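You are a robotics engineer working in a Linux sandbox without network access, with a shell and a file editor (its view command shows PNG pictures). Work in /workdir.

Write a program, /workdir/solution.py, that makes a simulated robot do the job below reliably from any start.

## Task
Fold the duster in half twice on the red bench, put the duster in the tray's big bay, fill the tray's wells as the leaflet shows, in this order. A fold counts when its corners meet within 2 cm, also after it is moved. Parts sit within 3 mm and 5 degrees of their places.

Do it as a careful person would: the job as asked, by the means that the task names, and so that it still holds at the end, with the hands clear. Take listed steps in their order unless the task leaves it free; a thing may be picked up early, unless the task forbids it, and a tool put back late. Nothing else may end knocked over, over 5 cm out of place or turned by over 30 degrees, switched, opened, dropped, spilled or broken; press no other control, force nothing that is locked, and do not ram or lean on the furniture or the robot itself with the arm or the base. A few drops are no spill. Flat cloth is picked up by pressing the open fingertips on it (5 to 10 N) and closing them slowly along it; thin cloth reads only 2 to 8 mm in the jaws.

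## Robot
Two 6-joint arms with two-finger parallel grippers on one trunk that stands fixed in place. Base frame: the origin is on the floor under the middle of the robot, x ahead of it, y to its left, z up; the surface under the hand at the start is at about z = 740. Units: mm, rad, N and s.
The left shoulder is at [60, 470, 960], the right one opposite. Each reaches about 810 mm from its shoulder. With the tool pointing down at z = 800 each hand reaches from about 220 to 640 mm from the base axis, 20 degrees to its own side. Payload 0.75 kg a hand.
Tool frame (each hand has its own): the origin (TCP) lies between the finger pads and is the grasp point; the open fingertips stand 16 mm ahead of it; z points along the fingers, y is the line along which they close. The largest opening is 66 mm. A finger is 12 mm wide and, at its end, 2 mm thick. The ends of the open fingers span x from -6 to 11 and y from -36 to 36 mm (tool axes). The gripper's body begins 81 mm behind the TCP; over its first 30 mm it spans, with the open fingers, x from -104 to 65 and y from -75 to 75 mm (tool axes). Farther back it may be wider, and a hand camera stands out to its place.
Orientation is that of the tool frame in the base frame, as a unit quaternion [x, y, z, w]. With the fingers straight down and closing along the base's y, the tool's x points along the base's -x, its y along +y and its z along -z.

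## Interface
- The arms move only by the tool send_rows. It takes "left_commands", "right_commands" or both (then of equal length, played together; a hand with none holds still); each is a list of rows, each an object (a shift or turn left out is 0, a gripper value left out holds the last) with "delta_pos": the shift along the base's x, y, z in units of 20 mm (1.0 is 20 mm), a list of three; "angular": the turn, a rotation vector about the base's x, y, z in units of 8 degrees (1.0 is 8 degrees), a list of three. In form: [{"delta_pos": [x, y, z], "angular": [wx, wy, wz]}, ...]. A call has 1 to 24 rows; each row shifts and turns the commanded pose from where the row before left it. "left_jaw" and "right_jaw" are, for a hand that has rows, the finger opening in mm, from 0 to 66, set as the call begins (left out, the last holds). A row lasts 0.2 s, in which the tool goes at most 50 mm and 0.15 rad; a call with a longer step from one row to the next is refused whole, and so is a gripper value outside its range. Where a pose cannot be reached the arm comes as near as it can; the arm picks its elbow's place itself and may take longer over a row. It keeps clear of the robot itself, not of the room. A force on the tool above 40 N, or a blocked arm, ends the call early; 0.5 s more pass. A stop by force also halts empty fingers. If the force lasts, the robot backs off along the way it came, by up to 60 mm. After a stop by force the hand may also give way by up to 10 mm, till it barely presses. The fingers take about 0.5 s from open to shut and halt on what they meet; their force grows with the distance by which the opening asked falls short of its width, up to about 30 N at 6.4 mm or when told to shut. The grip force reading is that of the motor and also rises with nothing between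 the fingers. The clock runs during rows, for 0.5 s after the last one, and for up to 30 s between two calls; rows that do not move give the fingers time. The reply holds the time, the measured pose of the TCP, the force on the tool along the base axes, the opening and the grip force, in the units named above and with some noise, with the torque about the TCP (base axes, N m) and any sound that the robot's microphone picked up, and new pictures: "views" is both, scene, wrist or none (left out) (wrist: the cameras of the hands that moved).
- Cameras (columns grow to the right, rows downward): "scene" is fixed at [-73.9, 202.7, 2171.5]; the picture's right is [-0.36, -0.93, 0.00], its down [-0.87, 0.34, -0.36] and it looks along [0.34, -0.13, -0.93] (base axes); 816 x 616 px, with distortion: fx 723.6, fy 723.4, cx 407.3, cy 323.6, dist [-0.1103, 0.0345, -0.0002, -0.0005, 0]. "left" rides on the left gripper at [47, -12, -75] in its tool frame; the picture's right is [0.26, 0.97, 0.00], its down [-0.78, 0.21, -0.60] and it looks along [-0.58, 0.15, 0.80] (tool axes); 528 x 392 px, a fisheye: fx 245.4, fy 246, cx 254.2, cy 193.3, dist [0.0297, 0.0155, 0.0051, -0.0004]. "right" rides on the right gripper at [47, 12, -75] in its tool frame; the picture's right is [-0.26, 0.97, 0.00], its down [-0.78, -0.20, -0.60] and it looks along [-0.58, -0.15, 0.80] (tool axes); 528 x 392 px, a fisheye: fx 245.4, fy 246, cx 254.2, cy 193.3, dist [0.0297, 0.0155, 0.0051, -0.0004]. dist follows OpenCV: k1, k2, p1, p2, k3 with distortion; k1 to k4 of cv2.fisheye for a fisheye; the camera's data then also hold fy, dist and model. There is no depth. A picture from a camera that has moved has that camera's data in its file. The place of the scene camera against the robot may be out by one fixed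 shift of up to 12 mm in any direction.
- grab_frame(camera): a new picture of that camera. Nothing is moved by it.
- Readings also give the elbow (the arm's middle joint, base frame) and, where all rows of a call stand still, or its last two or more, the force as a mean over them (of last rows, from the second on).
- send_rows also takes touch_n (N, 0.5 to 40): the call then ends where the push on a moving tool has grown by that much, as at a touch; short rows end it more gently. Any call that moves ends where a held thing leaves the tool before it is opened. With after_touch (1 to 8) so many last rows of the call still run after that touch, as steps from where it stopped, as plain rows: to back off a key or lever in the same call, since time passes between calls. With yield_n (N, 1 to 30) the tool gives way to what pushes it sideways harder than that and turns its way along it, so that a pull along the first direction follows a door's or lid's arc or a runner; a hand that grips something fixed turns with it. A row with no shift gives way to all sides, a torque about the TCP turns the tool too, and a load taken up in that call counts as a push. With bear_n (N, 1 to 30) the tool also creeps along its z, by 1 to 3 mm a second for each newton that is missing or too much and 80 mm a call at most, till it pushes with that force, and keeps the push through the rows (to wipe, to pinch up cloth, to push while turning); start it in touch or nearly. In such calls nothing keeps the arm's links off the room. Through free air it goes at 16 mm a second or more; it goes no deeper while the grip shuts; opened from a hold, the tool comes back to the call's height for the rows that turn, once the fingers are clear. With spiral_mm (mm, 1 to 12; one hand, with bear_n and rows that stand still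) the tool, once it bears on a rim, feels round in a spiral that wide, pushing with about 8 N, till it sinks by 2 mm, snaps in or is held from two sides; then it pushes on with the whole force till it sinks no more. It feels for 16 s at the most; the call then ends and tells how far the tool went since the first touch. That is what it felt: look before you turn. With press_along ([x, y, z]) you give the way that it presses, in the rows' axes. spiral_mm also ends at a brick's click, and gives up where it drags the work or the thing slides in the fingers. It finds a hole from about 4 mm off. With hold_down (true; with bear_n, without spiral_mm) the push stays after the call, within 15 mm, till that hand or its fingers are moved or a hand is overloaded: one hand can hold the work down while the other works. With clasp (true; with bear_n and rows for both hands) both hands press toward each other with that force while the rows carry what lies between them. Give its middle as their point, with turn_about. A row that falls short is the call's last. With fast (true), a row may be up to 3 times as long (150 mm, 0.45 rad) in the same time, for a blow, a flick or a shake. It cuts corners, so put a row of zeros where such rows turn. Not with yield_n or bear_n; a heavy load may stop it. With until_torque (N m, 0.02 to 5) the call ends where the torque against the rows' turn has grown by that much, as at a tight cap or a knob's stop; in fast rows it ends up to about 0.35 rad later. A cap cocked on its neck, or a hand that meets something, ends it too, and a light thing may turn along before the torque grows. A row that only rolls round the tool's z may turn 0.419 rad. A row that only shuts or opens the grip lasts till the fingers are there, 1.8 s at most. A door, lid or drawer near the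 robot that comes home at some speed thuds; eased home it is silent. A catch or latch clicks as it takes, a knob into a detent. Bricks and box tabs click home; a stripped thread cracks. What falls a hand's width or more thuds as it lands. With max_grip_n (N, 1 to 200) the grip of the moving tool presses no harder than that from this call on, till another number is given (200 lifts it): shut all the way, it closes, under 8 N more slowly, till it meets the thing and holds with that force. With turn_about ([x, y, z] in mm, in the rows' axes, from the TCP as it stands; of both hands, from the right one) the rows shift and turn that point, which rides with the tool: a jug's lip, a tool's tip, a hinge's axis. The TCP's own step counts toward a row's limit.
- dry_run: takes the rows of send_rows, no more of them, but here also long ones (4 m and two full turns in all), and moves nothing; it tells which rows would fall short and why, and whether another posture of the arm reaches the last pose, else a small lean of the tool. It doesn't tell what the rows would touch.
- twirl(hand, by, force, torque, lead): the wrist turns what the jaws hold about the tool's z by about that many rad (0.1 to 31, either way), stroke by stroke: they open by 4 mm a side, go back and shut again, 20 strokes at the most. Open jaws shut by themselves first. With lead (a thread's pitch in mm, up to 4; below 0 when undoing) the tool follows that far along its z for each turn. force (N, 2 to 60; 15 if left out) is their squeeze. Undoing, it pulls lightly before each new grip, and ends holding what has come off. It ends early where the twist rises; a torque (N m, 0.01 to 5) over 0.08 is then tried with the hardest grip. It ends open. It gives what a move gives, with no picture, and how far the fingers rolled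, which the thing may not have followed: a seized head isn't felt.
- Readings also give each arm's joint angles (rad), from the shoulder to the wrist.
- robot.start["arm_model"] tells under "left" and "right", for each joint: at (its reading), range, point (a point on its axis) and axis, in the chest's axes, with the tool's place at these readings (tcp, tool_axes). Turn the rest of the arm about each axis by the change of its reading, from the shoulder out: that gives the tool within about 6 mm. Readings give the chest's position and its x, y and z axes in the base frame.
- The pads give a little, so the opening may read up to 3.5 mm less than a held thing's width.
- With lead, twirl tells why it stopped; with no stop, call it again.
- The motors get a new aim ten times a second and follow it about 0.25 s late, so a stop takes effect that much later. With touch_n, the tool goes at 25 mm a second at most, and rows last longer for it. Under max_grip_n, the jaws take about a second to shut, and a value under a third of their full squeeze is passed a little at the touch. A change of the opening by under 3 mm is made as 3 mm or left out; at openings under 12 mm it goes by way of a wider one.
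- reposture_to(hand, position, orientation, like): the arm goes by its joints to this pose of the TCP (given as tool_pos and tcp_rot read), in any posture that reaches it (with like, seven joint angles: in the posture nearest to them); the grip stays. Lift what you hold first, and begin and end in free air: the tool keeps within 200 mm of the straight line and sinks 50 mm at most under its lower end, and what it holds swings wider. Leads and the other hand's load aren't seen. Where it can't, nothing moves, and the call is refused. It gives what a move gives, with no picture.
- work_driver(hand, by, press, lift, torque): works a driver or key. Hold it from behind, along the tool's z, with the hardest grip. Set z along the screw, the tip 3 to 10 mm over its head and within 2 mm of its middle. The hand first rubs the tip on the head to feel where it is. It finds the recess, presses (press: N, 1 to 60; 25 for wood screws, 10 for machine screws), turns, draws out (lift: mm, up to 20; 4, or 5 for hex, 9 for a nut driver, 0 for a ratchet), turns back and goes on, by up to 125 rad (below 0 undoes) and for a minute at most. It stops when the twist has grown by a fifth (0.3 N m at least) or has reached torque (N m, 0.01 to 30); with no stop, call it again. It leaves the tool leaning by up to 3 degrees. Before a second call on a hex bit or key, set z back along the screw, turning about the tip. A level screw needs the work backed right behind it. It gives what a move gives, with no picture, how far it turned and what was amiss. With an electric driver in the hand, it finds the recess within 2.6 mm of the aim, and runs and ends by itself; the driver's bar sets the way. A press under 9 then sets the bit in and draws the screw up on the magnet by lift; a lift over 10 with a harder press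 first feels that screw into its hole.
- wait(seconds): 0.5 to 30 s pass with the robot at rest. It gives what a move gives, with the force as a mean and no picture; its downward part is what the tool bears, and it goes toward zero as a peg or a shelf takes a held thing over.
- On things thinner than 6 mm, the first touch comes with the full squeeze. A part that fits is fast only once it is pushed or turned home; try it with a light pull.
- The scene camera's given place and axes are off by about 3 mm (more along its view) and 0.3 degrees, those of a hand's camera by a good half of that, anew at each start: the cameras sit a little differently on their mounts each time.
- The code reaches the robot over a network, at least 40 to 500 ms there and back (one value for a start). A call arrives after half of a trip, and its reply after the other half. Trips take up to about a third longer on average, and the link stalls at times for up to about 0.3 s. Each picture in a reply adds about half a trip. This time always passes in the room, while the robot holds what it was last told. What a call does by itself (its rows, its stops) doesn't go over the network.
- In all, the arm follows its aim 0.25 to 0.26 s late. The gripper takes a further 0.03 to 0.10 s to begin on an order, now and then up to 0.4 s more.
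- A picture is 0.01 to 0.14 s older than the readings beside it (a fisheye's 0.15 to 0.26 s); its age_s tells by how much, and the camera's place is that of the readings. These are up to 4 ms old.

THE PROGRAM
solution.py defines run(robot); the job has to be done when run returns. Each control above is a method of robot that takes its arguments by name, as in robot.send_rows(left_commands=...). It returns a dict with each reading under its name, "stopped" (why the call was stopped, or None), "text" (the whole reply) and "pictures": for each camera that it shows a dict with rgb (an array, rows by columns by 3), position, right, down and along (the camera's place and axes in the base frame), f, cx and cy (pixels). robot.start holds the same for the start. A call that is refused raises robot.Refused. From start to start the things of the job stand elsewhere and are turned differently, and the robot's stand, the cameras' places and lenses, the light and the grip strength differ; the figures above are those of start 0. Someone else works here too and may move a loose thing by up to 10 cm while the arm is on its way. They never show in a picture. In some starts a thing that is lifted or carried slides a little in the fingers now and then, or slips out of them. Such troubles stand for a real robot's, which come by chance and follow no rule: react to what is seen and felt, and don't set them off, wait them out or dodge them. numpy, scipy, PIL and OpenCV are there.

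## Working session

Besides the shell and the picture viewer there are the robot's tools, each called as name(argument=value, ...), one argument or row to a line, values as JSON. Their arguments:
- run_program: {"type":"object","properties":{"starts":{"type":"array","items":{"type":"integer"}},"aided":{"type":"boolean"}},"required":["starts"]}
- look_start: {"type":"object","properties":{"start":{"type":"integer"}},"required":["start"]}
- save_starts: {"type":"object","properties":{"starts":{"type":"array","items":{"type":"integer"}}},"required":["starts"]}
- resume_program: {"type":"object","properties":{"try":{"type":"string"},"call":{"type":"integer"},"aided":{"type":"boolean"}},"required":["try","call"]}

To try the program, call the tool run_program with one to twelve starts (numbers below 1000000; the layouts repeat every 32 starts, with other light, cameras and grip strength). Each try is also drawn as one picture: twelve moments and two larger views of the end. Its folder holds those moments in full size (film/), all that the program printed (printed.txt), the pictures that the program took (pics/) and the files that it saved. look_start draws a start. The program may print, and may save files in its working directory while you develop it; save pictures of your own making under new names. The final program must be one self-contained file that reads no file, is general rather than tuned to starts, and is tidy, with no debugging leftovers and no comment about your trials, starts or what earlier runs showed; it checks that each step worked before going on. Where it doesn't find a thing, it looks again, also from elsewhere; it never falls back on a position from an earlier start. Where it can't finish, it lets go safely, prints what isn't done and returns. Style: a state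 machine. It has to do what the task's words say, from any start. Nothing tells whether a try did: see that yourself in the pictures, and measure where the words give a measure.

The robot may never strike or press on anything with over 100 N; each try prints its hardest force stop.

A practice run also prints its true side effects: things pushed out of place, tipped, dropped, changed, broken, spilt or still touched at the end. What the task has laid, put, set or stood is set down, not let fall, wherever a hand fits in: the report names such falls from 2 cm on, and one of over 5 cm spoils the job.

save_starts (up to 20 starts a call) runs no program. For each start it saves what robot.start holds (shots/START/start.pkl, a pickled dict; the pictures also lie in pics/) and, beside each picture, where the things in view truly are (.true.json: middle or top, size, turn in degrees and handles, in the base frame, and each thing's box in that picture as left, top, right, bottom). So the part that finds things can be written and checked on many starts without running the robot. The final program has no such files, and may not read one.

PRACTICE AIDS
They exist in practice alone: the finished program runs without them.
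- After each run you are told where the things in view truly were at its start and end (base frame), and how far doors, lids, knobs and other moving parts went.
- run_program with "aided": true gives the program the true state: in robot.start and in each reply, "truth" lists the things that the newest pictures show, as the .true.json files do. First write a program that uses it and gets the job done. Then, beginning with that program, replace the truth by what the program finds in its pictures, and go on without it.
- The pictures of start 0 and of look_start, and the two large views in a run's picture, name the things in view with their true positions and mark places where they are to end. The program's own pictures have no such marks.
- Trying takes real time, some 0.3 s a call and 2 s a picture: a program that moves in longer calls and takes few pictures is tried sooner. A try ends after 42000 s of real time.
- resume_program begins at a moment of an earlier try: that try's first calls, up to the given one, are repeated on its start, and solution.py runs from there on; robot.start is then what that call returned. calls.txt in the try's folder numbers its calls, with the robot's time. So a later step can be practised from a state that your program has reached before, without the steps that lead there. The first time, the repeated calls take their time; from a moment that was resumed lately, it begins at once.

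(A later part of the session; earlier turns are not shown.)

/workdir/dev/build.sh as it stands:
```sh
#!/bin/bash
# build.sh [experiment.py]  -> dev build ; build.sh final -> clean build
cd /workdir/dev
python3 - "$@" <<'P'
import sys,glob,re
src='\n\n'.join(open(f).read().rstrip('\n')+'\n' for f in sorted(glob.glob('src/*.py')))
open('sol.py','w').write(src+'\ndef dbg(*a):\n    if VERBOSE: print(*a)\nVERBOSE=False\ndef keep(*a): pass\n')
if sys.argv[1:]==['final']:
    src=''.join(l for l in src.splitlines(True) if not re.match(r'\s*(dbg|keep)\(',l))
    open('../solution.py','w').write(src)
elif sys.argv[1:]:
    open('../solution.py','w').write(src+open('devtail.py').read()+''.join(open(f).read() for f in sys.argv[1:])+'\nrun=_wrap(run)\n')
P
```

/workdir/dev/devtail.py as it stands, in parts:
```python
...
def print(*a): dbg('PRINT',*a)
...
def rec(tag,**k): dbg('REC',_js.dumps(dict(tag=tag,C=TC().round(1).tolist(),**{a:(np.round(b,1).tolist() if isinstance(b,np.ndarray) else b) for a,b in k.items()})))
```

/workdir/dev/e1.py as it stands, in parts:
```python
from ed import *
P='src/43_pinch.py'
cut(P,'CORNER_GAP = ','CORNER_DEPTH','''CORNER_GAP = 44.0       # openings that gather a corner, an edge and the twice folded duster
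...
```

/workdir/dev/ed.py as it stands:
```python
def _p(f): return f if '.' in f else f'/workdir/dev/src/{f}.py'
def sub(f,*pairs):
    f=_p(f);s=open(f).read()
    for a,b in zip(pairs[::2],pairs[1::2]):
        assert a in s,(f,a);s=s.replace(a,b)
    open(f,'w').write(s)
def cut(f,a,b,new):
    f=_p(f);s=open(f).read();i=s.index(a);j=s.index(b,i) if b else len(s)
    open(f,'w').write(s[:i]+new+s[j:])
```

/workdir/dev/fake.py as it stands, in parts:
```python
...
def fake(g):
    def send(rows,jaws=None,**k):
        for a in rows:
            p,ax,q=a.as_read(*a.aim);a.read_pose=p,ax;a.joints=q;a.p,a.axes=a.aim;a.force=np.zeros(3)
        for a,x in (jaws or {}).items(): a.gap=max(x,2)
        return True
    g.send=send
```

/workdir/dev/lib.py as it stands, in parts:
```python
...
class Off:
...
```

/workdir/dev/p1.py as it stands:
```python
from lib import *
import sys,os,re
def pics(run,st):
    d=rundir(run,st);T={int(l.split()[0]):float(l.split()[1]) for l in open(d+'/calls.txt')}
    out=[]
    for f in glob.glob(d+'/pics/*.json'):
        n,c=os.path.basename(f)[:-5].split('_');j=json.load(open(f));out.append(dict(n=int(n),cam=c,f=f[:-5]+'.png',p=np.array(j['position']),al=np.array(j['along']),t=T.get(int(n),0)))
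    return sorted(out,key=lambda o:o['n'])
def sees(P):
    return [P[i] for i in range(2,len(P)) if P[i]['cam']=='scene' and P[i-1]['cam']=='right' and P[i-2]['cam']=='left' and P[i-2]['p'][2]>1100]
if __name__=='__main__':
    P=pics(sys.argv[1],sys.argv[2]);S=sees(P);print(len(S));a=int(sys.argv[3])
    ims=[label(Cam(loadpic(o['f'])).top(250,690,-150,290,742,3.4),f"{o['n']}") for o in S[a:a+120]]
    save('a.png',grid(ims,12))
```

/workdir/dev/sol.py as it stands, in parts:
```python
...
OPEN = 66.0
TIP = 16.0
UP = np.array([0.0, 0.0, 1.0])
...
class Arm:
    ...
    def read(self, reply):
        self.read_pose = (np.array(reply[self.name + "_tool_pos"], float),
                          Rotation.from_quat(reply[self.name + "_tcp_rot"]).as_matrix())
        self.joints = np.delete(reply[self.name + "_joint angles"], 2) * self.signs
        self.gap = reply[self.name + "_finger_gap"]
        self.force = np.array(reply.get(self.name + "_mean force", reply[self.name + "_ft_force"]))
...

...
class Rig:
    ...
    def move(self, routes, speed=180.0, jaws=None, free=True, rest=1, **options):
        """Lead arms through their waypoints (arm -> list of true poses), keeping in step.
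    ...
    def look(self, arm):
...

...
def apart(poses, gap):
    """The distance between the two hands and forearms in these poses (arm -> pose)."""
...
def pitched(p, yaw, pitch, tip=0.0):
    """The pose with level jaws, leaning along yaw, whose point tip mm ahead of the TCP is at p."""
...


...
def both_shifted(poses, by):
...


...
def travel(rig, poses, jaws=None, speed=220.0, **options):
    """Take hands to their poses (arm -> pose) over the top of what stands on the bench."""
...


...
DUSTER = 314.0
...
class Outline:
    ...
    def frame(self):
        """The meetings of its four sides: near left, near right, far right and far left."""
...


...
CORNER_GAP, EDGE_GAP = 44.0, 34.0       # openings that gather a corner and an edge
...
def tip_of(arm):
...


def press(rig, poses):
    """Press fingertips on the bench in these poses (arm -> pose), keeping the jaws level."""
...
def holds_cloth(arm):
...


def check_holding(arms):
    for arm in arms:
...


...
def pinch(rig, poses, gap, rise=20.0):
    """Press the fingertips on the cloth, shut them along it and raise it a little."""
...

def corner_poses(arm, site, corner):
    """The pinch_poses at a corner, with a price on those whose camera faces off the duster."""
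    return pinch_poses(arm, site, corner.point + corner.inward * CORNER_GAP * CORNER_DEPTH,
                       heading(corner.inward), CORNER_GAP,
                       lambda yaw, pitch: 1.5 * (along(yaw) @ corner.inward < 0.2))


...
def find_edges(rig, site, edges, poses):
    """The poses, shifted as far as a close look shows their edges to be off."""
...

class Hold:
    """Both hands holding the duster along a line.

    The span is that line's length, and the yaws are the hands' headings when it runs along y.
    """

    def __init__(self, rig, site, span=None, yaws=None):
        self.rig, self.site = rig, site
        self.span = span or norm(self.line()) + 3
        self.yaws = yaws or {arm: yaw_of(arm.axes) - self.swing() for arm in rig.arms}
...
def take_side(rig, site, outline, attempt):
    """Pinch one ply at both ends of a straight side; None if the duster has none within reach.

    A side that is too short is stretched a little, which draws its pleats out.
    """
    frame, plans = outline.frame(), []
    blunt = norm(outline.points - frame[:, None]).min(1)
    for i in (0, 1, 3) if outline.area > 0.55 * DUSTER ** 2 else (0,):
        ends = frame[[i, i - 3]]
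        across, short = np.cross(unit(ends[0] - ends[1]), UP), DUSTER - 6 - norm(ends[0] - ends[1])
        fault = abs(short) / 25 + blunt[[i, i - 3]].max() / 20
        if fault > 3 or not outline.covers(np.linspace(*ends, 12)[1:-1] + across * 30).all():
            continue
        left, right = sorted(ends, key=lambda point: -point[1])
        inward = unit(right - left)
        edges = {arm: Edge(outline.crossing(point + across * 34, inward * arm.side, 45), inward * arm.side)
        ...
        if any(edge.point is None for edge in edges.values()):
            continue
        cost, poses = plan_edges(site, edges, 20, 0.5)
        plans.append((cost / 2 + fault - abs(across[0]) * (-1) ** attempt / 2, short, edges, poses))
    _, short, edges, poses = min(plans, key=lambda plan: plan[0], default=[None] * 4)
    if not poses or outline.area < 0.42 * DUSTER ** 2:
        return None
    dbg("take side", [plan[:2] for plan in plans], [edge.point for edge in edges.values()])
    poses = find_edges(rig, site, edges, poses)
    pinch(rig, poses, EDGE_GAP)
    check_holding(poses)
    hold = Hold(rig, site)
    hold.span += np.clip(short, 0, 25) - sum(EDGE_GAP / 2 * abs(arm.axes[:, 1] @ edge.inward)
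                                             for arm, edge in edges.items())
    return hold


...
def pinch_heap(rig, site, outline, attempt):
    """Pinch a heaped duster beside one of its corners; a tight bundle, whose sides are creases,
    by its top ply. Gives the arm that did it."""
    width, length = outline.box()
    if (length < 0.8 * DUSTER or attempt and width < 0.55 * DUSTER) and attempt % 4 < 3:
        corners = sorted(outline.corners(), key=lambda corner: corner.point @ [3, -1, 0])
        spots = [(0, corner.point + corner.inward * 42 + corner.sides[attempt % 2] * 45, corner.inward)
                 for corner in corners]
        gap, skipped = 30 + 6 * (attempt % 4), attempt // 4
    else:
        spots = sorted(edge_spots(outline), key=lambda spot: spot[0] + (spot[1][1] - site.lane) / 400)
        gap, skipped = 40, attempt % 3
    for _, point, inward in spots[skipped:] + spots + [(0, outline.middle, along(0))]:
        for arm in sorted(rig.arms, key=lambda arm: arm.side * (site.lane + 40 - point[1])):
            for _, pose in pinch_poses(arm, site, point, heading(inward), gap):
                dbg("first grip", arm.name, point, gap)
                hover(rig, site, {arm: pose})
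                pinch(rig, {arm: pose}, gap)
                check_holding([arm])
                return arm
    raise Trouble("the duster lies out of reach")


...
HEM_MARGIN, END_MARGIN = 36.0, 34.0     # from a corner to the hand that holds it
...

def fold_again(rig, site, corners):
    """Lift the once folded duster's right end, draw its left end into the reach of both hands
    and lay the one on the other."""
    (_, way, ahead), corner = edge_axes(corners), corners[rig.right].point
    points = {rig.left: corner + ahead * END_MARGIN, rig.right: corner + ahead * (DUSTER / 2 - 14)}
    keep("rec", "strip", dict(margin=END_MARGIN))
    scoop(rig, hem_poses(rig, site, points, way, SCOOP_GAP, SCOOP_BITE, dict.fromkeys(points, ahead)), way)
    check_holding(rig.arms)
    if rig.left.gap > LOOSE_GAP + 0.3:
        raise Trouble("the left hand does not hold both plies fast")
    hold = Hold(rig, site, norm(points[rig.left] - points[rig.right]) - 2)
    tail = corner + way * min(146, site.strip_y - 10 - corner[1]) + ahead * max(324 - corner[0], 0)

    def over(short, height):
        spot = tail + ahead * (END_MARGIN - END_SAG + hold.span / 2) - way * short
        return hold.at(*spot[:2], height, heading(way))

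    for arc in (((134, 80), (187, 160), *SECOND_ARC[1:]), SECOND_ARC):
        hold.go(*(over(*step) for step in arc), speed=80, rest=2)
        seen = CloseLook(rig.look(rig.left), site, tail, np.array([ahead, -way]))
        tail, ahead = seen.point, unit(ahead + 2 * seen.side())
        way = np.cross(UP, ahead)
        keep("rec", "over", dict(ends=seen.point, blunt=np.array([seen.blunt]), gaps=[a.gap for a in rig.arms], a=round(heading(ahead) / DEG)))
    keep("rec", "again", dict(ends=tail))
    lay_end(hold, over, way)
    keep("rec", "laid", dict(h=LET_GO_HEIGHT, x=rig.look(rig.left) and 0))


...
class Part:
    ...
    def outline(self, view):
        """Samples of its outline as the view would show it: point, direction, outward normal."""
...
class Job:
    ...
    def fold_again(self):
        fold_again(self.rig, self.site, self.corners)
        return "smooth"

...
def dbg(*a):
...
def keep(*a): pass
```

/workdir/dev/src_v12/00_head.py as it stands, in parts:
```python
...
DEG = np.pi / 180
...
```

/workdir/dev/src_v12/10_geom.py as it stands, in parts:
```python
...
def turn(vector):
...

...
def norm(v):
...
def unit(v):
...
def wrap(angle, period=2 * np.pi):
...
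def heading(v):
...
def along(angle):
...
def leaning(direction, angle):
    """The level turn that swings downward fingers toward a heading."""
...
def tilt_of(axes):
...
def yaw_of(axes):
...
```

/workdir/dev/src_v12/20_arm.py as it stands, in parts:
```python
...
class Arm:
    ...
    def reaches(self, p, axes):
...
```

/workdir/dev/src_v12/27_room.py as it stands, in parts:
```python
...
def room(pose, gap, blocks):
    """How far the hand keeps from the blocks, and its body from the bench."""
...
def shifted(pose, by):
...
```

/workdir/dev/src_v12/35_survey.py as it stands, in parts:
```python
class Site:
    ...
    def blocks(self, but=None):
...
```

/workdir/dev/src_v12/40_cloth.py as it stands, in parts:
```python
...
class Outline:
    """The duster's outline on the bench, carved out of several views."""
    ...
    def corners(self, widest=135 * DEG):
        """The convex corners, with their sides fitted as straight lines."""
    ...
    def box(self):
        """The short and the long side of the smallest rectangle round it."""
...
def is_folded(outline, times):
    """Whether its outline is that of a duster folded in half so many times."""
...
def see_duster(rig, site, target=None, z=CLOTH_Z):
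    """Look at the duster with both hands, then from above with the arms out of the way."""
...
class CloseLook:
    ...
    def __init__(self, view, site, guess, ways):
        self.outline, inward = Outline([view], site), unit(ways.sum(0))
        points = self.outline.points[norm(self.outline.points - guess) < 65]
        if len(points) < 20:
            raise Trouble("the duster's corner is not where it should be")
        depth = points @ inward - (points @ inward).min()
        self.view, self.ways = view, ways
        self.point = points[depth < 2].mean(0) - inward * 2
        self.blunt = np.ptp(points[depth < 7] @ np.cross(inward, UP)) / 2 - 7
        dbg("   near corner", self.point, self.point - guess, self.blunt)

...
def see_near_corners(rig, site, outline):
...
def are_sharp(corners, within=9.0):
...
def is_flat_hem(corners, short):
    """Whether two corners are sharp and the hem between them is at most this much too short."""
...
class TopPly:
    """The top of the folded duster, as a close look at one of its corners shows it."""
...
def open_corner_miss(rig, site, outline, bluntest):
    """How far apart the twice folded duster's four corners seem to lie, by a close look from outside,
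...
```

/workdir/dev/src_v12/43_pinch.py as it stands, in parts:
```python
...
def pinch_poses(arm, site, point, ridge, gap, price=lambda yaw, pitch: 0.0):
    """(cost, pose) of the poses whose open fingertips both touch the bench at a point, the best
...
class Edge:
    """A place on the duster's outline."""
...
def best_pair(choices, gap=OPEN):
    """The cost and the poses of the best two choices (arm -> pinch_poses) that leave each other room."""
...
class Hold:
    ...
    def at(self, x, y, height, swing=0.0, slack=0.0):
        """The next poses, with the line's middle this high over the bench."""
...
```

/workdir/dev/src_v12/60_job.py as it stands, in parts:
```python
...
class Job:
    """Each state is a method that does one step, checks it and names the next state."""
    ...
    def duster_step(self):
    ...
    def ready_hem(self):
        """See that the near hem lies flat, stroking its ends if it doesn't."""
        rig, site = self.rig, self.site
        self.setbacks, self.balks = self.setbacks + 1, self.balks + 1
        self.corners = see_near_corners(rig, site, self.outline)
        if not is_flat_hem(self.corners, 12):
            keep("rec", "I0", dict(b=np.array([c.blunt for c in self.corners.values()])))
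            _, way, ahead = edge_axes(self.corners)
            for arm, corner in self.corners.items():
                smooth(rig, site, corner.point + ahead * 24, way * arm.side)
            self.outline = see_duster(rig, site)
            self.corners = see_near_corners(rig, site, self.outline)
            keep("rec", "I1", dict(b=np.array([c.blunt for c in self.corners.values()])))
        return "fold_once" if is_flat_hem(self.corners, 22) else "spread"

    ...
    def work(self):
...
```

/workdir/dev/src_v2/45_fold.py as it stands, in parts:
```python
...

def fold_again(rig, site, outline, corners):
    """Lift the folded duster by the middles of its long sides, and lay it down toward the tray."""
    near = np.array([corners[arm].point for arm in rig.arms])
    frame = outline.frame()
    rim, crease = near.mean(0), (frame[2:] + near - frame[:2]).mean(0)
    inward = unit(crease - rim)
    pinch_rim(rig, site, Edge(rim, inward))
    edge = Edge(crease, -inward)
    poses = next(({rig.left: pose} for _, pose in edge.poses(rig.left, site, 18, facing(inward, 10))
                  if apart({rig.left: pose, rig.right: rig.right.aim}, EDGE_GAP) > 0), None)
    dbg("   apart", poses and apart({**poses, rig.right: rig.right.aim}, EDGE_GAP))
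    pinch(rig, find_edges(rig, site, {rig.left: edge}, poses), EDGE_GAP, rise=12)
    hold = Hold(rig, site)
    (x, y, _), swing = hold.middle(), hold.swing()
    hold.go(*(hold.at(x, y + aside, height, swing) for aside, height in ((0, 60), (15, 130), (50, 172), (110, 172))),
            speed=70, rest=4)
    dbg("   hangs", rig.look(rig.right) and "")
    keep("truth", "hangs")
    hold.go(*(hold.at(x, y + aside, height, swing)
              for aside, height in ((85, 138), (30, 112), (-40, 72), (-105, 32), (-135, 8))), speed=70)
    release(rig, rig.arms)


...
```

```bash
cd /workdir/dev; python3 r26.py 059 060 | cut -c1-170; cat t24.py; cat r1.py | head -30
```

```text
060 190:178 hem 315 tail 316 top 303 L 1,-8,3 R 12,5,4 -> 3,1,3 | 7,-10,12 | 1,-10,14 =17
060 190:348 hem 314 tail 309 top 301 L 4,-10,12 R 4,-2,7 -> 1,-2,1 | 0,19,4 | -3,18,8 =22
060 190:504 hem 309 tail 297 top 303 L 4,11,0 R 5,6,21
060 191:272 hem 309 tail 312 top 303 L -2,-1,0 R -16,8,0
060 191:365 hem 307 tail 313 top 305 L 0,-3,1 R 1,5,4 -> 0,3,0 | -1,-7,10 | 0,-9,12 =17
060 191:523 hem 313 tail 308 top 304 L -2,-3,0 R -9,1,7
060 191:636 hem 304 tail 308 top 303 L 1,-3,1 R 18,2,3
060 191:692 hem 311 tail 309 top 304 L -3,2,0 R -17,8,-3 -> -2,2,0 | 4,4,9 | 20,-1,14 =26
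060 192:354 hem 301 tail 310 top 281 L -5,3,4 R -8,32,-4 -> -6,5,0 | -17,7,6 | -19,1,5 =20
060 192:491 hem 312 tail 310 top 302 L 9,-9,4 R 1,-1,17 -> 8,-1,2 | -4,7,0 | -2,1,16 =17
060 192:654 hem 314 tail 308 top 297 L 4,-6,2 R 9,5,1
060 193:115 hem 314 tail 314 top 307 L 2,-3,1 R -5,3,3 -> -4,0,1 | 1,-23,25 | 11,-17,29 =36
060 193:344 hem 309 tail 311 top 305 L -24,-6,1 R -23,0,6
060 193:505 hem 310 tail 312 top 305 L 4,-2,6 R -1,5,12 -> 2,0,1 | -2,9,11 | -4,-1,14 =15
060 194:264 hem 316 tail 312 top 301 L -9,-11,0 R 16,1,0 -> -8,-4,3 | 2,3,8 | -3,-5,13 =14
060 194:400 hem 314 tail 313 top 302 L 22,-7,7 R -1,4,10 -> 17,-14,1 | -7,13,4 | -3,9,12 =37
060 194:659 hem 296 tail 306 top 306 L 32,-5,12 R -7,-2,6
060 194:726 hem 312 tail 315 top 306 L -2,-5,1 R 8,4,4 -> -5,-2,0 | 2,-5,4 | 1,3,6 =10
060 195:224 hem 310 tail 311 top 297 L 2,-7,9 R -5,7,-3 -> 4,-3,2 | -9,-7,6 | -4,-10,14 =18
060 195:422 hem 306 tail 308 top 305 L -7,-1,-4 R -8,2,-4 -> -9,-4,0 | -6,-4,9 | -7,-21,17 =28
060 195:725 hem 312 tail 311 top 299 L 20,-4,5 R -12,10,4
060 196:254 hem 315 tail 305 top 304 L -13,-4,2 R 9,-3,0 -> -17,1,-5 | -12,3,10 | -14,-24,7 =29
060 196:408 hem 312 tail 314 top 307 L 2,-5,2 R -5,2,1 -> 2,-1,1 | 1,21,4 | 10,-2,14 =27
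060 196:622 hem 311 tail 307 top 295 L 1,-7,-6 R 9,6,21 -> -13,-2,-2 | -1,4,3 | -2,-11,5 =16
060 197:424 hem 304 tail 310 top 298 L 4,-13,28 R -6,0,1 -> -3,-3,10 | 5,-12,27 | 28,-14,13 =34
060 198:212 hem 309 tail 315 top 302 L 12,-4,3 R 1,9,7
060 198:283 hem 316 tail 312 top 298 L -25,-18,-2 R 1,-3,11 -> -26,-15,0 | -24,13,1 | -25,-19,11 =34
060 198:439 hem 313 tail 311 top 305 L -9,-5,2 R 3,1,4 -> -11,0,0 | -8,10,5 | -11,-3,14 =18
060 198:681 hem 299 tail 301 top 294 L -7,-6,-8 R 1,1,15 -> -3,-5,-4 | -9,2,5 | 1,-13,14 =20
060 199:315 hem 308 tail 309 top 308 L -3,-5,-2 R -3,-4,0
060 199:445 hem 305 tail 299 top 301 L 2,5,8 R -23,4,-17 -> -5,15,5 | -8,5,4 | 11,3,7 =20
060 199:585 hem 312 tail 308 top 299 L 1,-5,-3 R 2,4,10 -> -3,-2,-1 | 0,0,6 | -1,-4,15 =16
060 200:207 hem 313 tail 310 top 309 L -1,-1,2 R -7,0,-5 -> -11,12,-1 | -23,3,11 | -7,-6,6 =26
060 200:385 hem 307 tail 307 top 304 L -12,-1,-9 R -5,2,-1 -> -16,8,-3 | -10,9,12 | -5,-11,5 =23
060 201:237 hem 316 tail 310 top 307 L 12,-5,3 R -4,-2,0 -> 2,-5,1 | -2,0,4 | 0,-8,6 =10
060 201:462 hem 314 tail 313 top 312 L 0,1,4 R 8,2,-1 -> 0,1,2 | 4,4,12 | -3,-13,13 =18
060 201:683 hem 316 tail 308 top 306 L -6,1,1 R 8,3,-1 -> -3,2,1 | -5,15,11 | -7,11,17 =21
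059 37 F1 3,-2,3,0,6,3 sd 3,4,4,8,7,4
059 24 F2 2,1,1,4,7,8,5,0,12 sd 4,4,1,8,9,5,8,10,5
060 37 F1 1,-5,2,-1,2,3 sd 5,3,3,9,4,6
060 27 F2 -3,-1,1,-2,4,6,-3,-6,13 sd 7,4,1,8,8,4,5,10,3
from t19 import *
o=Off('060',194);o.at(688);rig,site=o.rig,o.site
for far in(143,132):
  for cx in(312,335,372):
    print(far,cx,end=': ')
    for cy in(-105,-85,-65,-50):
        s=''
        for rot in(-6,-3,0,3,6):
            ahead=along(rot*DEG);way=np.cross(UP,ahead);c=np.array([cx,cy,742.])
            pts={rig.left:c+ahead*34,rig.right:c+ahead*far}
            ch={a:pinch_poses(a,site,p+way*11,heading(way)+np.pi/2,42,facing(ahead,8)) for a,p in pts.items()}
            k,P=best_pair(ch,42);s+='%d'%min(k,9) if P else 'L' if not ch[rig.left] else 'R' if not ch[rig.right] else 'x'
        print(cy,s,end='  ')
    print()
import sys,json,glob,numpy as np,collections,re
def recs(run):
    for d in sorted(glob.glob(f'/workdir/runs/{int(run):03d}_start*')):
        for l in open(d+'/log.txt'):
            if '] REC' in l:
                r=json.loads(l.split('REC',1)[1]);r['s']=d.split('start')[1];r['i']=int(l[1:l.index(']')]);r['C']=np.array(r['C']);yield r
f=lambda v:','.join(str(int(round(x))) for x in v)
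if __name__=='__main__':
  out=collections.defaultdict(list)
  for r in recs(sys.argv[1]):
    C=r['C']
    if r['tag']=='before': near=np.argsort(C[:,0])[:2];near=near[np.argsort(-C[near,1])];m=r['margin']
    if r['tag']=='pinched':
        out[r['v']].append(f"{r['s']}:{r['i']} m{m} g{r['gaps']}".replace(', ',','))
    if r['tag']=='over': out[r['v']][-1]+=' b'+f(r['blunt'])
    if r['tag']=='F1':
        far=[i for i in range(4) if i not in near];far=sorted(far,key=lambda i:-C[i,1])
        out[r['v']][-1]+=f" [{r['i']}] "+' | '.join(f(C[a]-C[b]) for a,b in zip(near,far))
  for v in sorted(out): print(v,*out[v],sep='\n  ')
```

```bash
cd /workdir; cat runs/061_*/printed.txt | sed 's/^[0-9. :s]*//' | sort | uniq -c | sort -rn | head -24; cat dev/p3.py; sed -n '/^class Site/,/^def /p' dev/src/30_world.py
```

```text
     51 fold_once: the duster's trailing hem did not lie flat
     28 hake_out: the right hand does not hold the duster
     14 hake_out: the duster trails no corner
     11 hake_out: the left hand can't get hold of the duster's corner
     11 The kit is packed.
     10 pread: the left hand does not hold the duster
     10 hake_out: the right hand can't get hold of the duster's corner
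      8 pread: the right hand does not hold the duster
      6 pread: the duster's edge is not where it should be
      6 fold_again: the left hand does not hold both plies fast
      6 fold_again: the duster's edge is not where it should be
      4 hake_out: the left hand does not hold the duster
      4 fold_again: the hands can't get at the duster's edges
      2 hake_out: the duster is not where it was
      2 eat: the beeswax tin has swung too far in the jaws
      1 fold_once: the left hand does not hold the duster
      1 fold_once: the duster's edge is not where it should be
      1 Not done: the duster is not folded and in the big bay; the beeswax tin is not in its well; the soap bottle is not in its well; the oil bottle is not in its well; the cork rubber is not in its well; the cream filler stick is not in its well; the red filler stick is not in its well; the black filler stick is not in its well
from p1 import *
def peeks(P):
    return [P[i+1] for i in range(2,len(P)-2) if P[i]['cam']=='scene' and P[i-2]['p'][2]>1100 and P[i+1]['cam']=='left' and P[i+1]['n']==P[i]['n']+2 and P[i+1]['p'][2]<877 and P[i+2]['n']>P[i+1]['n']+2 and P[i+1]['al'][0]>0 and P[i+1]['al'][1]<0]
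if __name__=='__main__':
    ims=[]
    for st in range(202,214):
        K=peeks(pics(61,st));print(st,[round(o['t']) for o in K])
        for o in K:
            im=loadpic(o['f'])['rgb'];x=252
            ims.append(label(cv2.resize(im[85:215,x-70:x+70],None,fx=1.25,fy=1.25,interpolation=cv2.INTER_CUBIC),f"{st} {o['n']}"+' LAST'*(o is K[-1])))
    save('a.png',grid(ims[:72],9));print(len(ims))
```

```bash
cd /workdir; rm -rf runs/061_*/pics; rm -f runs/058_*/pics*.pkl; du -sh runs/060_start190/* | sort -h | tail -4; rm -rf runs/05[89]_*/pics runs/060_*/pics; du -sh .; cd dev; grep -n "class Site" -A60 src/30_world.py | head -80; grep -n "^FINGER" -A8 src/*.py | head -30; cat t19.py; cat > t25.py <<'P'
from t19 import *
import time
o=Off('060',194);o.at(688);rig,site=o.rig,o.site
print(site.front,site.hem,site.lane,site.strip_y)
for name,side,ys in(('L',1,(290,230,70)),('R',-1,(-40,-90))):
 for cy in ys:
  for cx in(312,372):
    way=unit(np.array([-1.,side,0]));end=np.array([cx,cy,742.]);arm,holder=(rig.left,rig.right)[::side];back=heading(-way)
    s=''
    for ridge,gap,pr in((back+np.pi/2,0,lambda y,p:4*abs(wrap(y-back-np.pi/2,np.pi))+2*abs(p)),(back,10,lambda y,p:3*abs(wrap(y-back,np.pi))+abs(p+21*DEG*np.sign(along(y)@way)))):
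      for held in(150,190):
        t=time.time()
        ch={arm:[(c,p) for c,p in pinch_poses(arm,site,end-way*50,ridge,gap,pr) if room(shifted(p,way*65),gap,site.blocks())>5 and arm.reaches(*shifted(p,way*65))],holder:pinch_poses(holder,site,end-way*held,back,14,lambda y,p:-2*wrap(y-back,np.pi)**2+abs(wrap(y-back))+abs(p+10*DEG))}
        k,P=best_pair(ch,14)
        s+=' | '+(' '.join('%4.0f,%3.0f'%(yaw_of(p[1])/DEG,np.arcsin(p[1][:,2]@along(yaw_of(p[1])))/DEG) for p in P.values()) if P else 'none %d %d'%tuple(map(len,ch.values())))
    print(name,cx,cy,s,'%.1f'%(time.time()-t))
P
python3 t25.py
```

```text
12M	runs/060_start190/pics3.pkl
12M	runs/060_start190/pics4.pkl
13M	runs/060_start190/pics5.pkl
72M	runs/060_start190/pics
3.5G	.
src/25_mask.py:4:FINGER = (
src/25_mask.py-5-    np.array([(6, 0, 17), (-7, 0, 17), (6, 5, 17), (-7, 5, 17),
src/25_mask.py-6-              (32, 1, -58), (-22, 1, -58), (16, 24, -25), (-14, 24, -25)], float),
src/25_mask.py-7-    np.array([(19, 12, -20), (12, 32, -20), (-14, 34, -17), (15, 43, -28), (-16, 43, -28),
src/25_mask.py-8-              (24, 38, -75), (-24, 38, -75), (36, 0, -75), (-24, 0, -75)], float),
src/25_mask.py-9-)
src/25_mask.py-10-BALL = unit([v for v in itertools.product((-1, 0, 1), repeat=3) if any(v)])
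src/25_mask.py-11-
src/25_mask.py-12-
--
src/27_room.py:32:FINGER_BODY = np.concatenate([(piece[:, None] + piece[None])[np.triu_indices(len(piece))] / 2
src/27_room.py-33-                              for piece in FINGER])
src/27_room.py-34-
src/27_room.py-35-
src/27_room.py-36-def hand_points(pose, gap):
src/27_room.py-37-    finger = FINGER_BODY + [0, gap / 2, 0]
src/27_room.py-38-    return pose[0] + np.r_[HAND_BODY, finger, finger * [1, -1, 1]] @ pose[1].T
src/27_room.py-39-
src/27_room.py-40-
import sys,re,glob
from lib import *
import sol
from sol import *
def shell(P):
    O=Outline.__new__(Outline);O.points=P;O.middle=P.mean(0);m=np.zeros(CLOTH_GRID.points(0).shape[:2],np.uint8)
    cv2.fillPoly(m,[np.int32(CLOTH_GRID.cell(P).round())],1);O.mask=m;O.bare=1-m;O.area=m.sum()*2.25;return O
num=lambda s:[float(x) for x in re.findall(r'-?\d+\.?\d*',s)]
cases=[]
for run in ('058','059'):
 for d in sorted(glob.glob(f'/workdir/runs/{run}_start*')):
    st=d.split('start')[-1]
    for l in open(d+'/log.txt'):
        if l[0]!='[': continue
        i=int(l[1:l.index(']')]);t=l[l.index(']')+1:].strip()
        if t.startswith('first grip'): n=0
        if t.startswith('nearest'): n+=1;p=np.array(num(t)[:3])
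        if t.startswith('PRINT shake') and 'get at' in t: cases.append((run,st,i,n,p,'left' if 'left' in t else 'right'))
if __name__=='__main__':
 for run,st,i,n,p,h in cases:
    try:o=Off(run,st)
    except FileNotFoundError: continue
    o.at(i);arm=getattr(o.rig,h);other=o.rig.other(arm)
    O=shell([s for s in o.l.S if s[2]=='outline' and s[0]<=i][-1][3]);c=min(O.corners(170*DEG),key=lambda c:norm(c.point-p))
    ch=corner_poses(arm,o.site,c,CORNER_GAP)
    def best(op): return max([min(apart({arm:shifted(q,UP*r),other:op},OPEN) for r in(0,50,100)) for _,q in ch],default=-99)
    t=tip_of(other);alt=[]
    for dv in ([0,0,-90],[40,0,-90],[0,60*other.side,-80],[30,90*other.side,-60]):
        q=other.eased(t+dv,yaw_of(other.axes),most=80*DEG,tip=TIP)
        alt.append((round(best(q)),round(room(q,10,o.site.blocks()))) if q and n==1 else None)
    print(run,st,i,n,h,'lane',round(o.site.lane),p[:2].round(),'in',round(heading(c.inward)/DEG),'holder',t.round(),round(yaw_of(other.axes)/DEG),round(norm(tilt_of(other.axes))/DEG),'poses',len(ch),'apart',round(best(other.aim)),alt)
239.19614401842813 312.0 45.0 75.19999999999999
L 312 290  | none 134 0 | none 134 0 | none 127 0 | none 127 0 0.5
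L 372 290  | none 173 0 | none 173 0 | none 152 0 | none 152 0 0.6
L 312 230  |   45,-21   51, 42 |   45,-21   39, 42 |  111,-14   63, 42 |  111,-14   39, 42 0.6
L 372 230  | none 177 0 | none 177 0 | none 160 0 | none 160 0 0.6
L 312 70  | -135, 35  -57,-28 |   45,  0  -45,-14 |  -45, 14  -45,-28 |  -45, 14  -45, -7 0.6
L 372 70  |   45,-28  -69,-28 |   45,  0  -81,-21 |  135,-21  -81,-14 |  -45, 21  -81,-21 0.5
R 312 -40  |  135, 35   57,-28 |  -45,  0   45,-14 |   45, 14   45,-28 |   45, 14   45, -7 0.6
R 372 -40  |  135, 28   69,-28 |  -45,  0   69,-14 | -135,-21   57, -7 |   45, 21   45,  0 0.6
R 312 -90  |  135, 28   69,-28 |  -45,  0   45,-14 |   45, 14   45,-28 |   45, 14   45, -7 0.6
R 372 -90  |  135, 28   81,-28 |  135,  0   81,-28 | -135,-21   81,-21 |   45, 21   81,-28 0.6
```

```bash
cd /workdir/dev; cat > e2.py <<'P'
from ed import *
sub('43_pinch','''def corner_poses(arm, site, corner):''','''def pinch_top(rig, poses, gap):
    """Pinch the top ply alone, opening the jaws wider than this only where they gather nothing."""
    for wider in (0, 6, 12):
        pinch(rig, poses, gap + wider)
        poses = {arm: pose for arm, pose in poses.items() if not holds_cloth(arm)}
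        if not poses:
            return
    check_holding(poses)


def corner_poses(arm, site, corner):''',
'''class Hold:
''','''def flatten(rig, site, edges, depth=42.0, roll=1.8):
    """Pin the duster with one finger this far inside places of its outline (arm -> Edge) while the
    other finger strokes outward, which lays down what is curled or turned over there."""
    poses = {}
    for arm, edge in edges.items():
        ridge = heading(edge.inward) + np.pi / 2
        choices = pinch_poses(arm, site, edge.point + edge.inward * depth, ridge, 0,
                              lambda yaw, pitch: 12 * abs(wrap(yaw - ridge, np.pi)) - np.cos(yaw) + abs(pitch))
        for _, (p, axes) in choices:
            if room((p - edge.inward * OPEN / 2, axes), OPEN, site.blocks()) > 5:
                poses[arm] = p + UP, turn(leaning(heading(edge.inward), -roll * DEG)) @ axes
                break
    if not poses:
        return
    travel(rig, both_shifted(poses, UP * 25), jaws=dict.fromkeys(poses, 0))
    press(rig, poses)
    dbg("   flatten", [(a.name[0], round(yaw_of(a.axes) / DEG), round(norm(tilt_of(a.axes)) / DEG), a.p - p[0], a.force.round(), rig.look(a) and "") for a, p in poses.items()])
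    for gap in np.linspace(0, OPEN, 6)[1:]:
        rig.move({arm: [shifted(arm.aim, -edges[arm].inward * OPEN / 10)] for arm in poses},
                 jaws=dict.fromkeys(poses, gap), free=False)
        dbg("      step", [(a.gap, (a.p - p[0]) @ edges[a].inward, round(a.force[2]), round(a.axes[2, 1] / DEG * (a.axes[:, 1] @ edges[a].inward), 1), gap in (OPEN, OPEN * 0.4) and rig.look(a) and "") for a, p in poses.items()])
    rig.move({arm: [shifted(arm.aim, UP * 45)] for arm in poses}, speed=80)


class Hold:
''')
sub('45_fold','''    poses = find_edges(rig, site, edges, poses)
    pinch(rig, poses, EDGE_GAP)
    check_holding(poses)
''','''    pinch_top(rig, find_edges(rig, site, edges, poses), EDGE_GAP - 6 * doubled)
''',
'''    frame, plans = outline.frame(), []
''','''    frame, plans, doubled = outline.frame(), [], outline.area < 0.55 * DUSTER ** 2
''',
'''(0, 1, 3) if outline.area > 0.55 * DUSTER ** 2 else (0,):''','''(0,) if doubled else (0, 1, 3):''',
'''                pinch(rig, {arm: pose}, gap)
                check_holding([arm])
''','''                pinch_top(rig, {arm: pose}, gap)
''',
'def fold_again(rig, site, corners):','def fold_again(rig, site, outline, corners):',
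'''    points = {rig.left: corner + ahead * END_MARGIN, rig.right: corner + ahead * (DUSTER / 2 - 14)}
''','''    width = np.clip((outline.frame()[2] - corner) @ ahead, 145, DUSTER / 2)
    points = {rig.left: corner + ahead * END_MARGIN, rig.right: corner + ahead * (width - 14)}
''')
sub('60_job','fold_again(self.rig, self.site, self.corners)','fold_again(self.rig, self.site, self.outline, self.corners)')
P
python3 e2.py; grep -n "def leaning" -A6 src/10_geom.py; ./build.sh; python3 - <<'P'
from sol import *
inward=along(-45*DEG)
for r in (2.5,-1.8):
  p,axes=pitched(np.array([340,70,741.]),45*DEG,0,TIP)
  A=turn(leaning(heading(inward),r*DEG))@axes
  y=A[:,1]*np.sign(A[:,1]@inward)
  print(r,'inner finger z at gap 40',(y*20)[2])
P
```

```text
51:def leaning(direction, angle):
52-    """The level turn that swings downward fingers toward a heading."""
53-    return along(direction - np.pi / 2) * angle
54-
55-
56-def tilt_of(axes):
57-    z = axes[:, 2]
2.5 inner finger z at gap 40 0.8723877473067199
-1.8 inner finger z at gap 40 -0.6282151815625658
```

```bash
cd /workdir/dev; cat > e2.py <<'P'
from ed import *
sub('40_cloth','''        self.outline, inward = Outline([view], site), unit(ways.sum(0))
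''','''        self.view, self.ways, self.inward = view, ways, unit(ways.sum(0))
        self.outline = Outline([view], site)
''','''        depth = points @ inward - (points @ inward).min()
        self.view, self.ways = view, ways
        self.point = points[depth < 2].mean(0) - inward * 2
        self.blunt = np.ptp(points[depth < 7] @ np.cross(inward, UP)) / 2 - 7
''','''        depth = points @ self.inward - (points @ self.inward).min()
        self.point = points[depth < 2].mean(0) - self.inward * 2
        self.blunt = np.ptp(points[depth < 7] @ np.cross(self.inward, UP)) / 2 - 7
''')
sub('60_job','''        self.corners = see_near_corners(rig, site, self.outline)
        if not is_flat_hem(self.corners, 12):
''','''        self.corners = see_near_corners(rig, site, self.outline)
        for _ in range(2):
            if not are_sharp(self.corners, 3.5):
                keep("rec", "E0", dict(b=np.array([c.blunt for c in self.corners.values()])))
                flatten(rig, site, {arm: corner for arm, corner in self.corners.items() if corner.blunt >= 3.5})
                self.corners = see_near_corners(rig, site, self.outline)
                keep("rec", "E1", dict(b=np.array([c.blunt for c in self.corners.values()])))
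        if not is_flat_hem(self.corners, 12):
''')
P
python3 e2.py; cat > exp38.py <<'P'

_flatten=flatten
def flatten(rig,site,edges,depth=42.0):
    roll=float(RNG.choice([0.8,2.0]));rec('roll',v=roll,depth=depth)
    _flatten(rig,site,edges,depth,roll)
class Job3(Job):
    STATES={k:(100,v[1]) for k,v in Job.STATES.items()}
    def smooth(s):
        rec('F2',p=1)
        return Job.smooth(s)
    def slack(s): return 4
    def check_strip(s):
        rig,site=s.rig,s.site
        s.outline = see_duster(rig, site)
        if not is_folded(s.outline, 1): return s.duster_step()
        def look(tag):
            s.corners = see_near_corners(rig, site, s.outline)
            m=np.array([min(TopPly(k.view, site, k.point, k.ways).miss(),99) for k in s.corners.values()])
            rec(tag,miss=m,b=np.array([c.blunt for c in s.corners.values()]));return m.max()
        look('S0')
        flatten(rig,site,s.corners,52)
        miss=look('S1')
        return "fold_again" if are_sharp(s.corners, 12) and miss < 26 else "spread"
    def check_packet(s):
        rig,site=s.rig,s.site
        s.outline=o=see_duster(rig,site)
        if not is_folded(o,2): return s.duster_step()
        m=open_corner_miss(rig,site,o,99);F=o.frame()
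        rec('X',F=F,box=np.array(o.box()),miss=min(m,99))
        W=unit(F[[3,1]]-F[0])
        for k in RNG.permutation(2):
            flatten(rig,site,{rig.left:Edge(F[0],unit(W.sum(0))) if k else Edge(F[0]+W[1]*16,W[0])},52 if k else 45)
            m=open_corner_miss(rig,site,o,99)
            rec('Y',k=int(k),F=F,miss=min(m,99))
        return 'done' if s.rig.robot.tt>1200 else 'shake_out'
    def shake_out(s): return 'done' if s.rig.robot.tt>1350 else Job.shake_out(s)
    def read_duster(s): return 'done' if s.rig.robot.tt>1500 else Job.read_duster(s)
def run(robot):
    global RNG
    RNG=np.random.default_rng(int(abs(robot.start['left_tool_pos'][0])*1000+robot.start['right_tool_pos'][2]*10))
    Job3(robot).work()
P
./build.sh exp38.py; cat fake.py | head -60; grep -n "class Off" -A32 lib.py
```

```text
from p1 import *
def fake(g):
    def send(rows,jaws=None,**k):
        for a in rows:
            p,ax,q=a.as_read(*a.aim);a.read_pose=p,ax;a.joints=q;a.p,a.axes=a.aim;a.force=np.zeros(3)
        for a,x in (jaws or {}).items(): a.gap=max(x,2)
        return True
    g.send=send
62:class Off:
63-    "offline rig with the calibration of a run"
64-    def __init__(s,n,st,cal=None):
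65-        import sol,types
66-        s.l=l=Log(n,st);c=[x for x in (Log(cal,st) if cal else l).S if x[2]=='calib'][-1][3:]
67-        s.rig=g=sol.Rig(types.SimpleNamespace(start=l.reply(0)))
68-        g.scene_error=np.array(c[2])
69-        for a,e in zip(g.arms,c[3:]): a.error=np.array(e)
70-        s.site=sol.Site(np.array(c[0]),np.array(c[1]))
71-    def at(s,i):
72-        while 'left_tool_pos' not in s.l.L[i][2]: i-=1
73-        for a in s.rig.arms: a.read(s.l.L[i][2]);a.resync()
74-    def view(s,i):
75-        s.at(i);c,p=next(iter(s.l.reply(i)['pictures'].items()))
76-        return s.rig.scene_view(p) if c=='scene' else getattr(s.rig,c).view(p)
```

```bash
cd /workdir/dev; cat > t26.py <<'P'
from lib import *
import sol
from sol import *
from fake import fake
import time
o=Off('060',194);o.at(688);rig,site=o.rig,o.site;fake(rig);rig.look=lambda a:1
sol.VERBOSE=True
np.set_printoptions(precision=1,suppress=True,linewidth=200)
_d=sol.dbg
sol.dbg=lambda *a:_d(*a) if 'flatten' in a[0] or 'joints' in a[0] else 0
for cx in(312,372):
  for yl in(200,240,290):
    flatten(rig,site,{rig.left:Edge(np.array([cx,yl,742.]),along(-45*DEG)),rig.right:Edge(np.array([cx,yl-314,742.]),along(45*DEG))})
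    print([(tip_of(a),a.slack(*shifted(a.aim,-UP*45))) for a in rig.arms],apart({a:a.aim for a in rig.arms},66))
  for h in(-45,0):
    flatten(rig,site,{rig.left:Edge(np.array([cx+10,70,742.]),along(h*DEG))})
    print([(tip_of(a),a.slack(*shifted(a.aim,-UP*45))) for a in rig.arms[:1]])
P
python3 t26.py; python3 -c "
import ast;ast.parse(open('/workdir/solution.py').read())"
```

```text
   flatten [('l', 45, 2, array([ -4.6,   4.8, -11.1]), array([0., 0., 0.]), ''), ('r', -45, 2, array([ -4.5,  -6. , -14.8]), array([0., 0., 0.]), '')]
[(array([313.3, 198.9, 775.9]), np.float64(0.4360459597493474)), (array([ 313.5, -114.1,  772.2]), np.float64(0.4960369871318739))] 149.03266375592062
   flatten [('l', 45, 2, array([-4.6,  4.2, -9.7]), array([0., 0., 0.]), ''), ('r', -45, 2, array([ -4.5,  -6.6, -16.9]), array([0., 0., 0.]), '')]
[(array([313.3, 238.2, 777.3]), np.float64(0.37796665123561474)), (array([313.5, -74.8, 770.1]), np.float64(0.411764826721063))] 149.09580110534176
   flatten [('l', 45, 2, array([-4.6,  3.4, -8.1]), array([0., 0., 0.]), ''), ('r', -45, 2, array([ -4.4,  -7.4, -19.9]), array([0., 0., 0.]), '')]
[(array([313.3, 287.4, 778.9]), np.float64(0.31524122013864114)), (array([313.6, -25.5, 767.2]), np.float64(0.2869426237790386))] 149.1039275153535
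   flatten [('l', 45, 2, array([ -4.7,   6.8, -17.8]), array([0., 0., 0.]), '')]
[(array([323.3,  71. , 769.2]), np.float64(0.3970636187507652))]
   flatten [('l', 90, 3, array([ -5. ,   6.4, -16.7]), array([0., 0., 0.]), '')]
[(array([325.5,  76.8, 770.3]), np.float64(0.4066335775209005))]
   flatten [('l', 45, 2, array([ -5.6,   4.8, -13.6]), array([0., 0., 0.]), ''), ('r', -45, 2, array([ -5.4,  -6. , -17.2]), array([0., 0., 0.]), '')]
[(array([372.4, 198.8, 773.4]), np.float64(0.5310490153531637)), (array([ 372.5, -114.1,  769.8]), np.float64(0.4013787322271611))] 149.3194797425801
   flatten [('l', 45, 2, array([ -5.6,   4.2, -12.1]), array([0., 0., 0.]), ''), ('r', -45, 2, array([ -5.4,  -6.6, -19.4]), array([0., 0., 0.]), '')]
[(array([372.3, 238.2, 774.9]), np.float64(0.47565911285021006)), (array([372.6, -74.7, 767.6]), np.float64(0.31266739172030417))] 149.3581807756951
   flatten [('l', 45, 2, array([ -5.6,   3.4, -10.6]), array([0., 0., 0.]), ''), ('r', -45, 2, array([ -5.3,  -7.2, -22.3]), array([0., 0., 0.]), '')]
[(array([372.3, 287.3, 776.4]), np.float64(0.41759688793425837)), (array([372.7, -25.4, 764.7]), np.float64(0.17320927859277296))] 149.2864014814727
   flatten [('l', 45, 2, array([ -5.5,   6.7, -20.4]), array([0., 0., 0.]), '')]
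[(array([382.4,  70.9, 766.6]), np.float64(0.292158620606133))]
   flatten [('l', 90, 3, array([ -5.8,   6.3, -19.3]), array([0., 0., 0.]), '')]
[(array([384.6,  76.8, 767.7]), np.float64(0.30022524377466747))]
```

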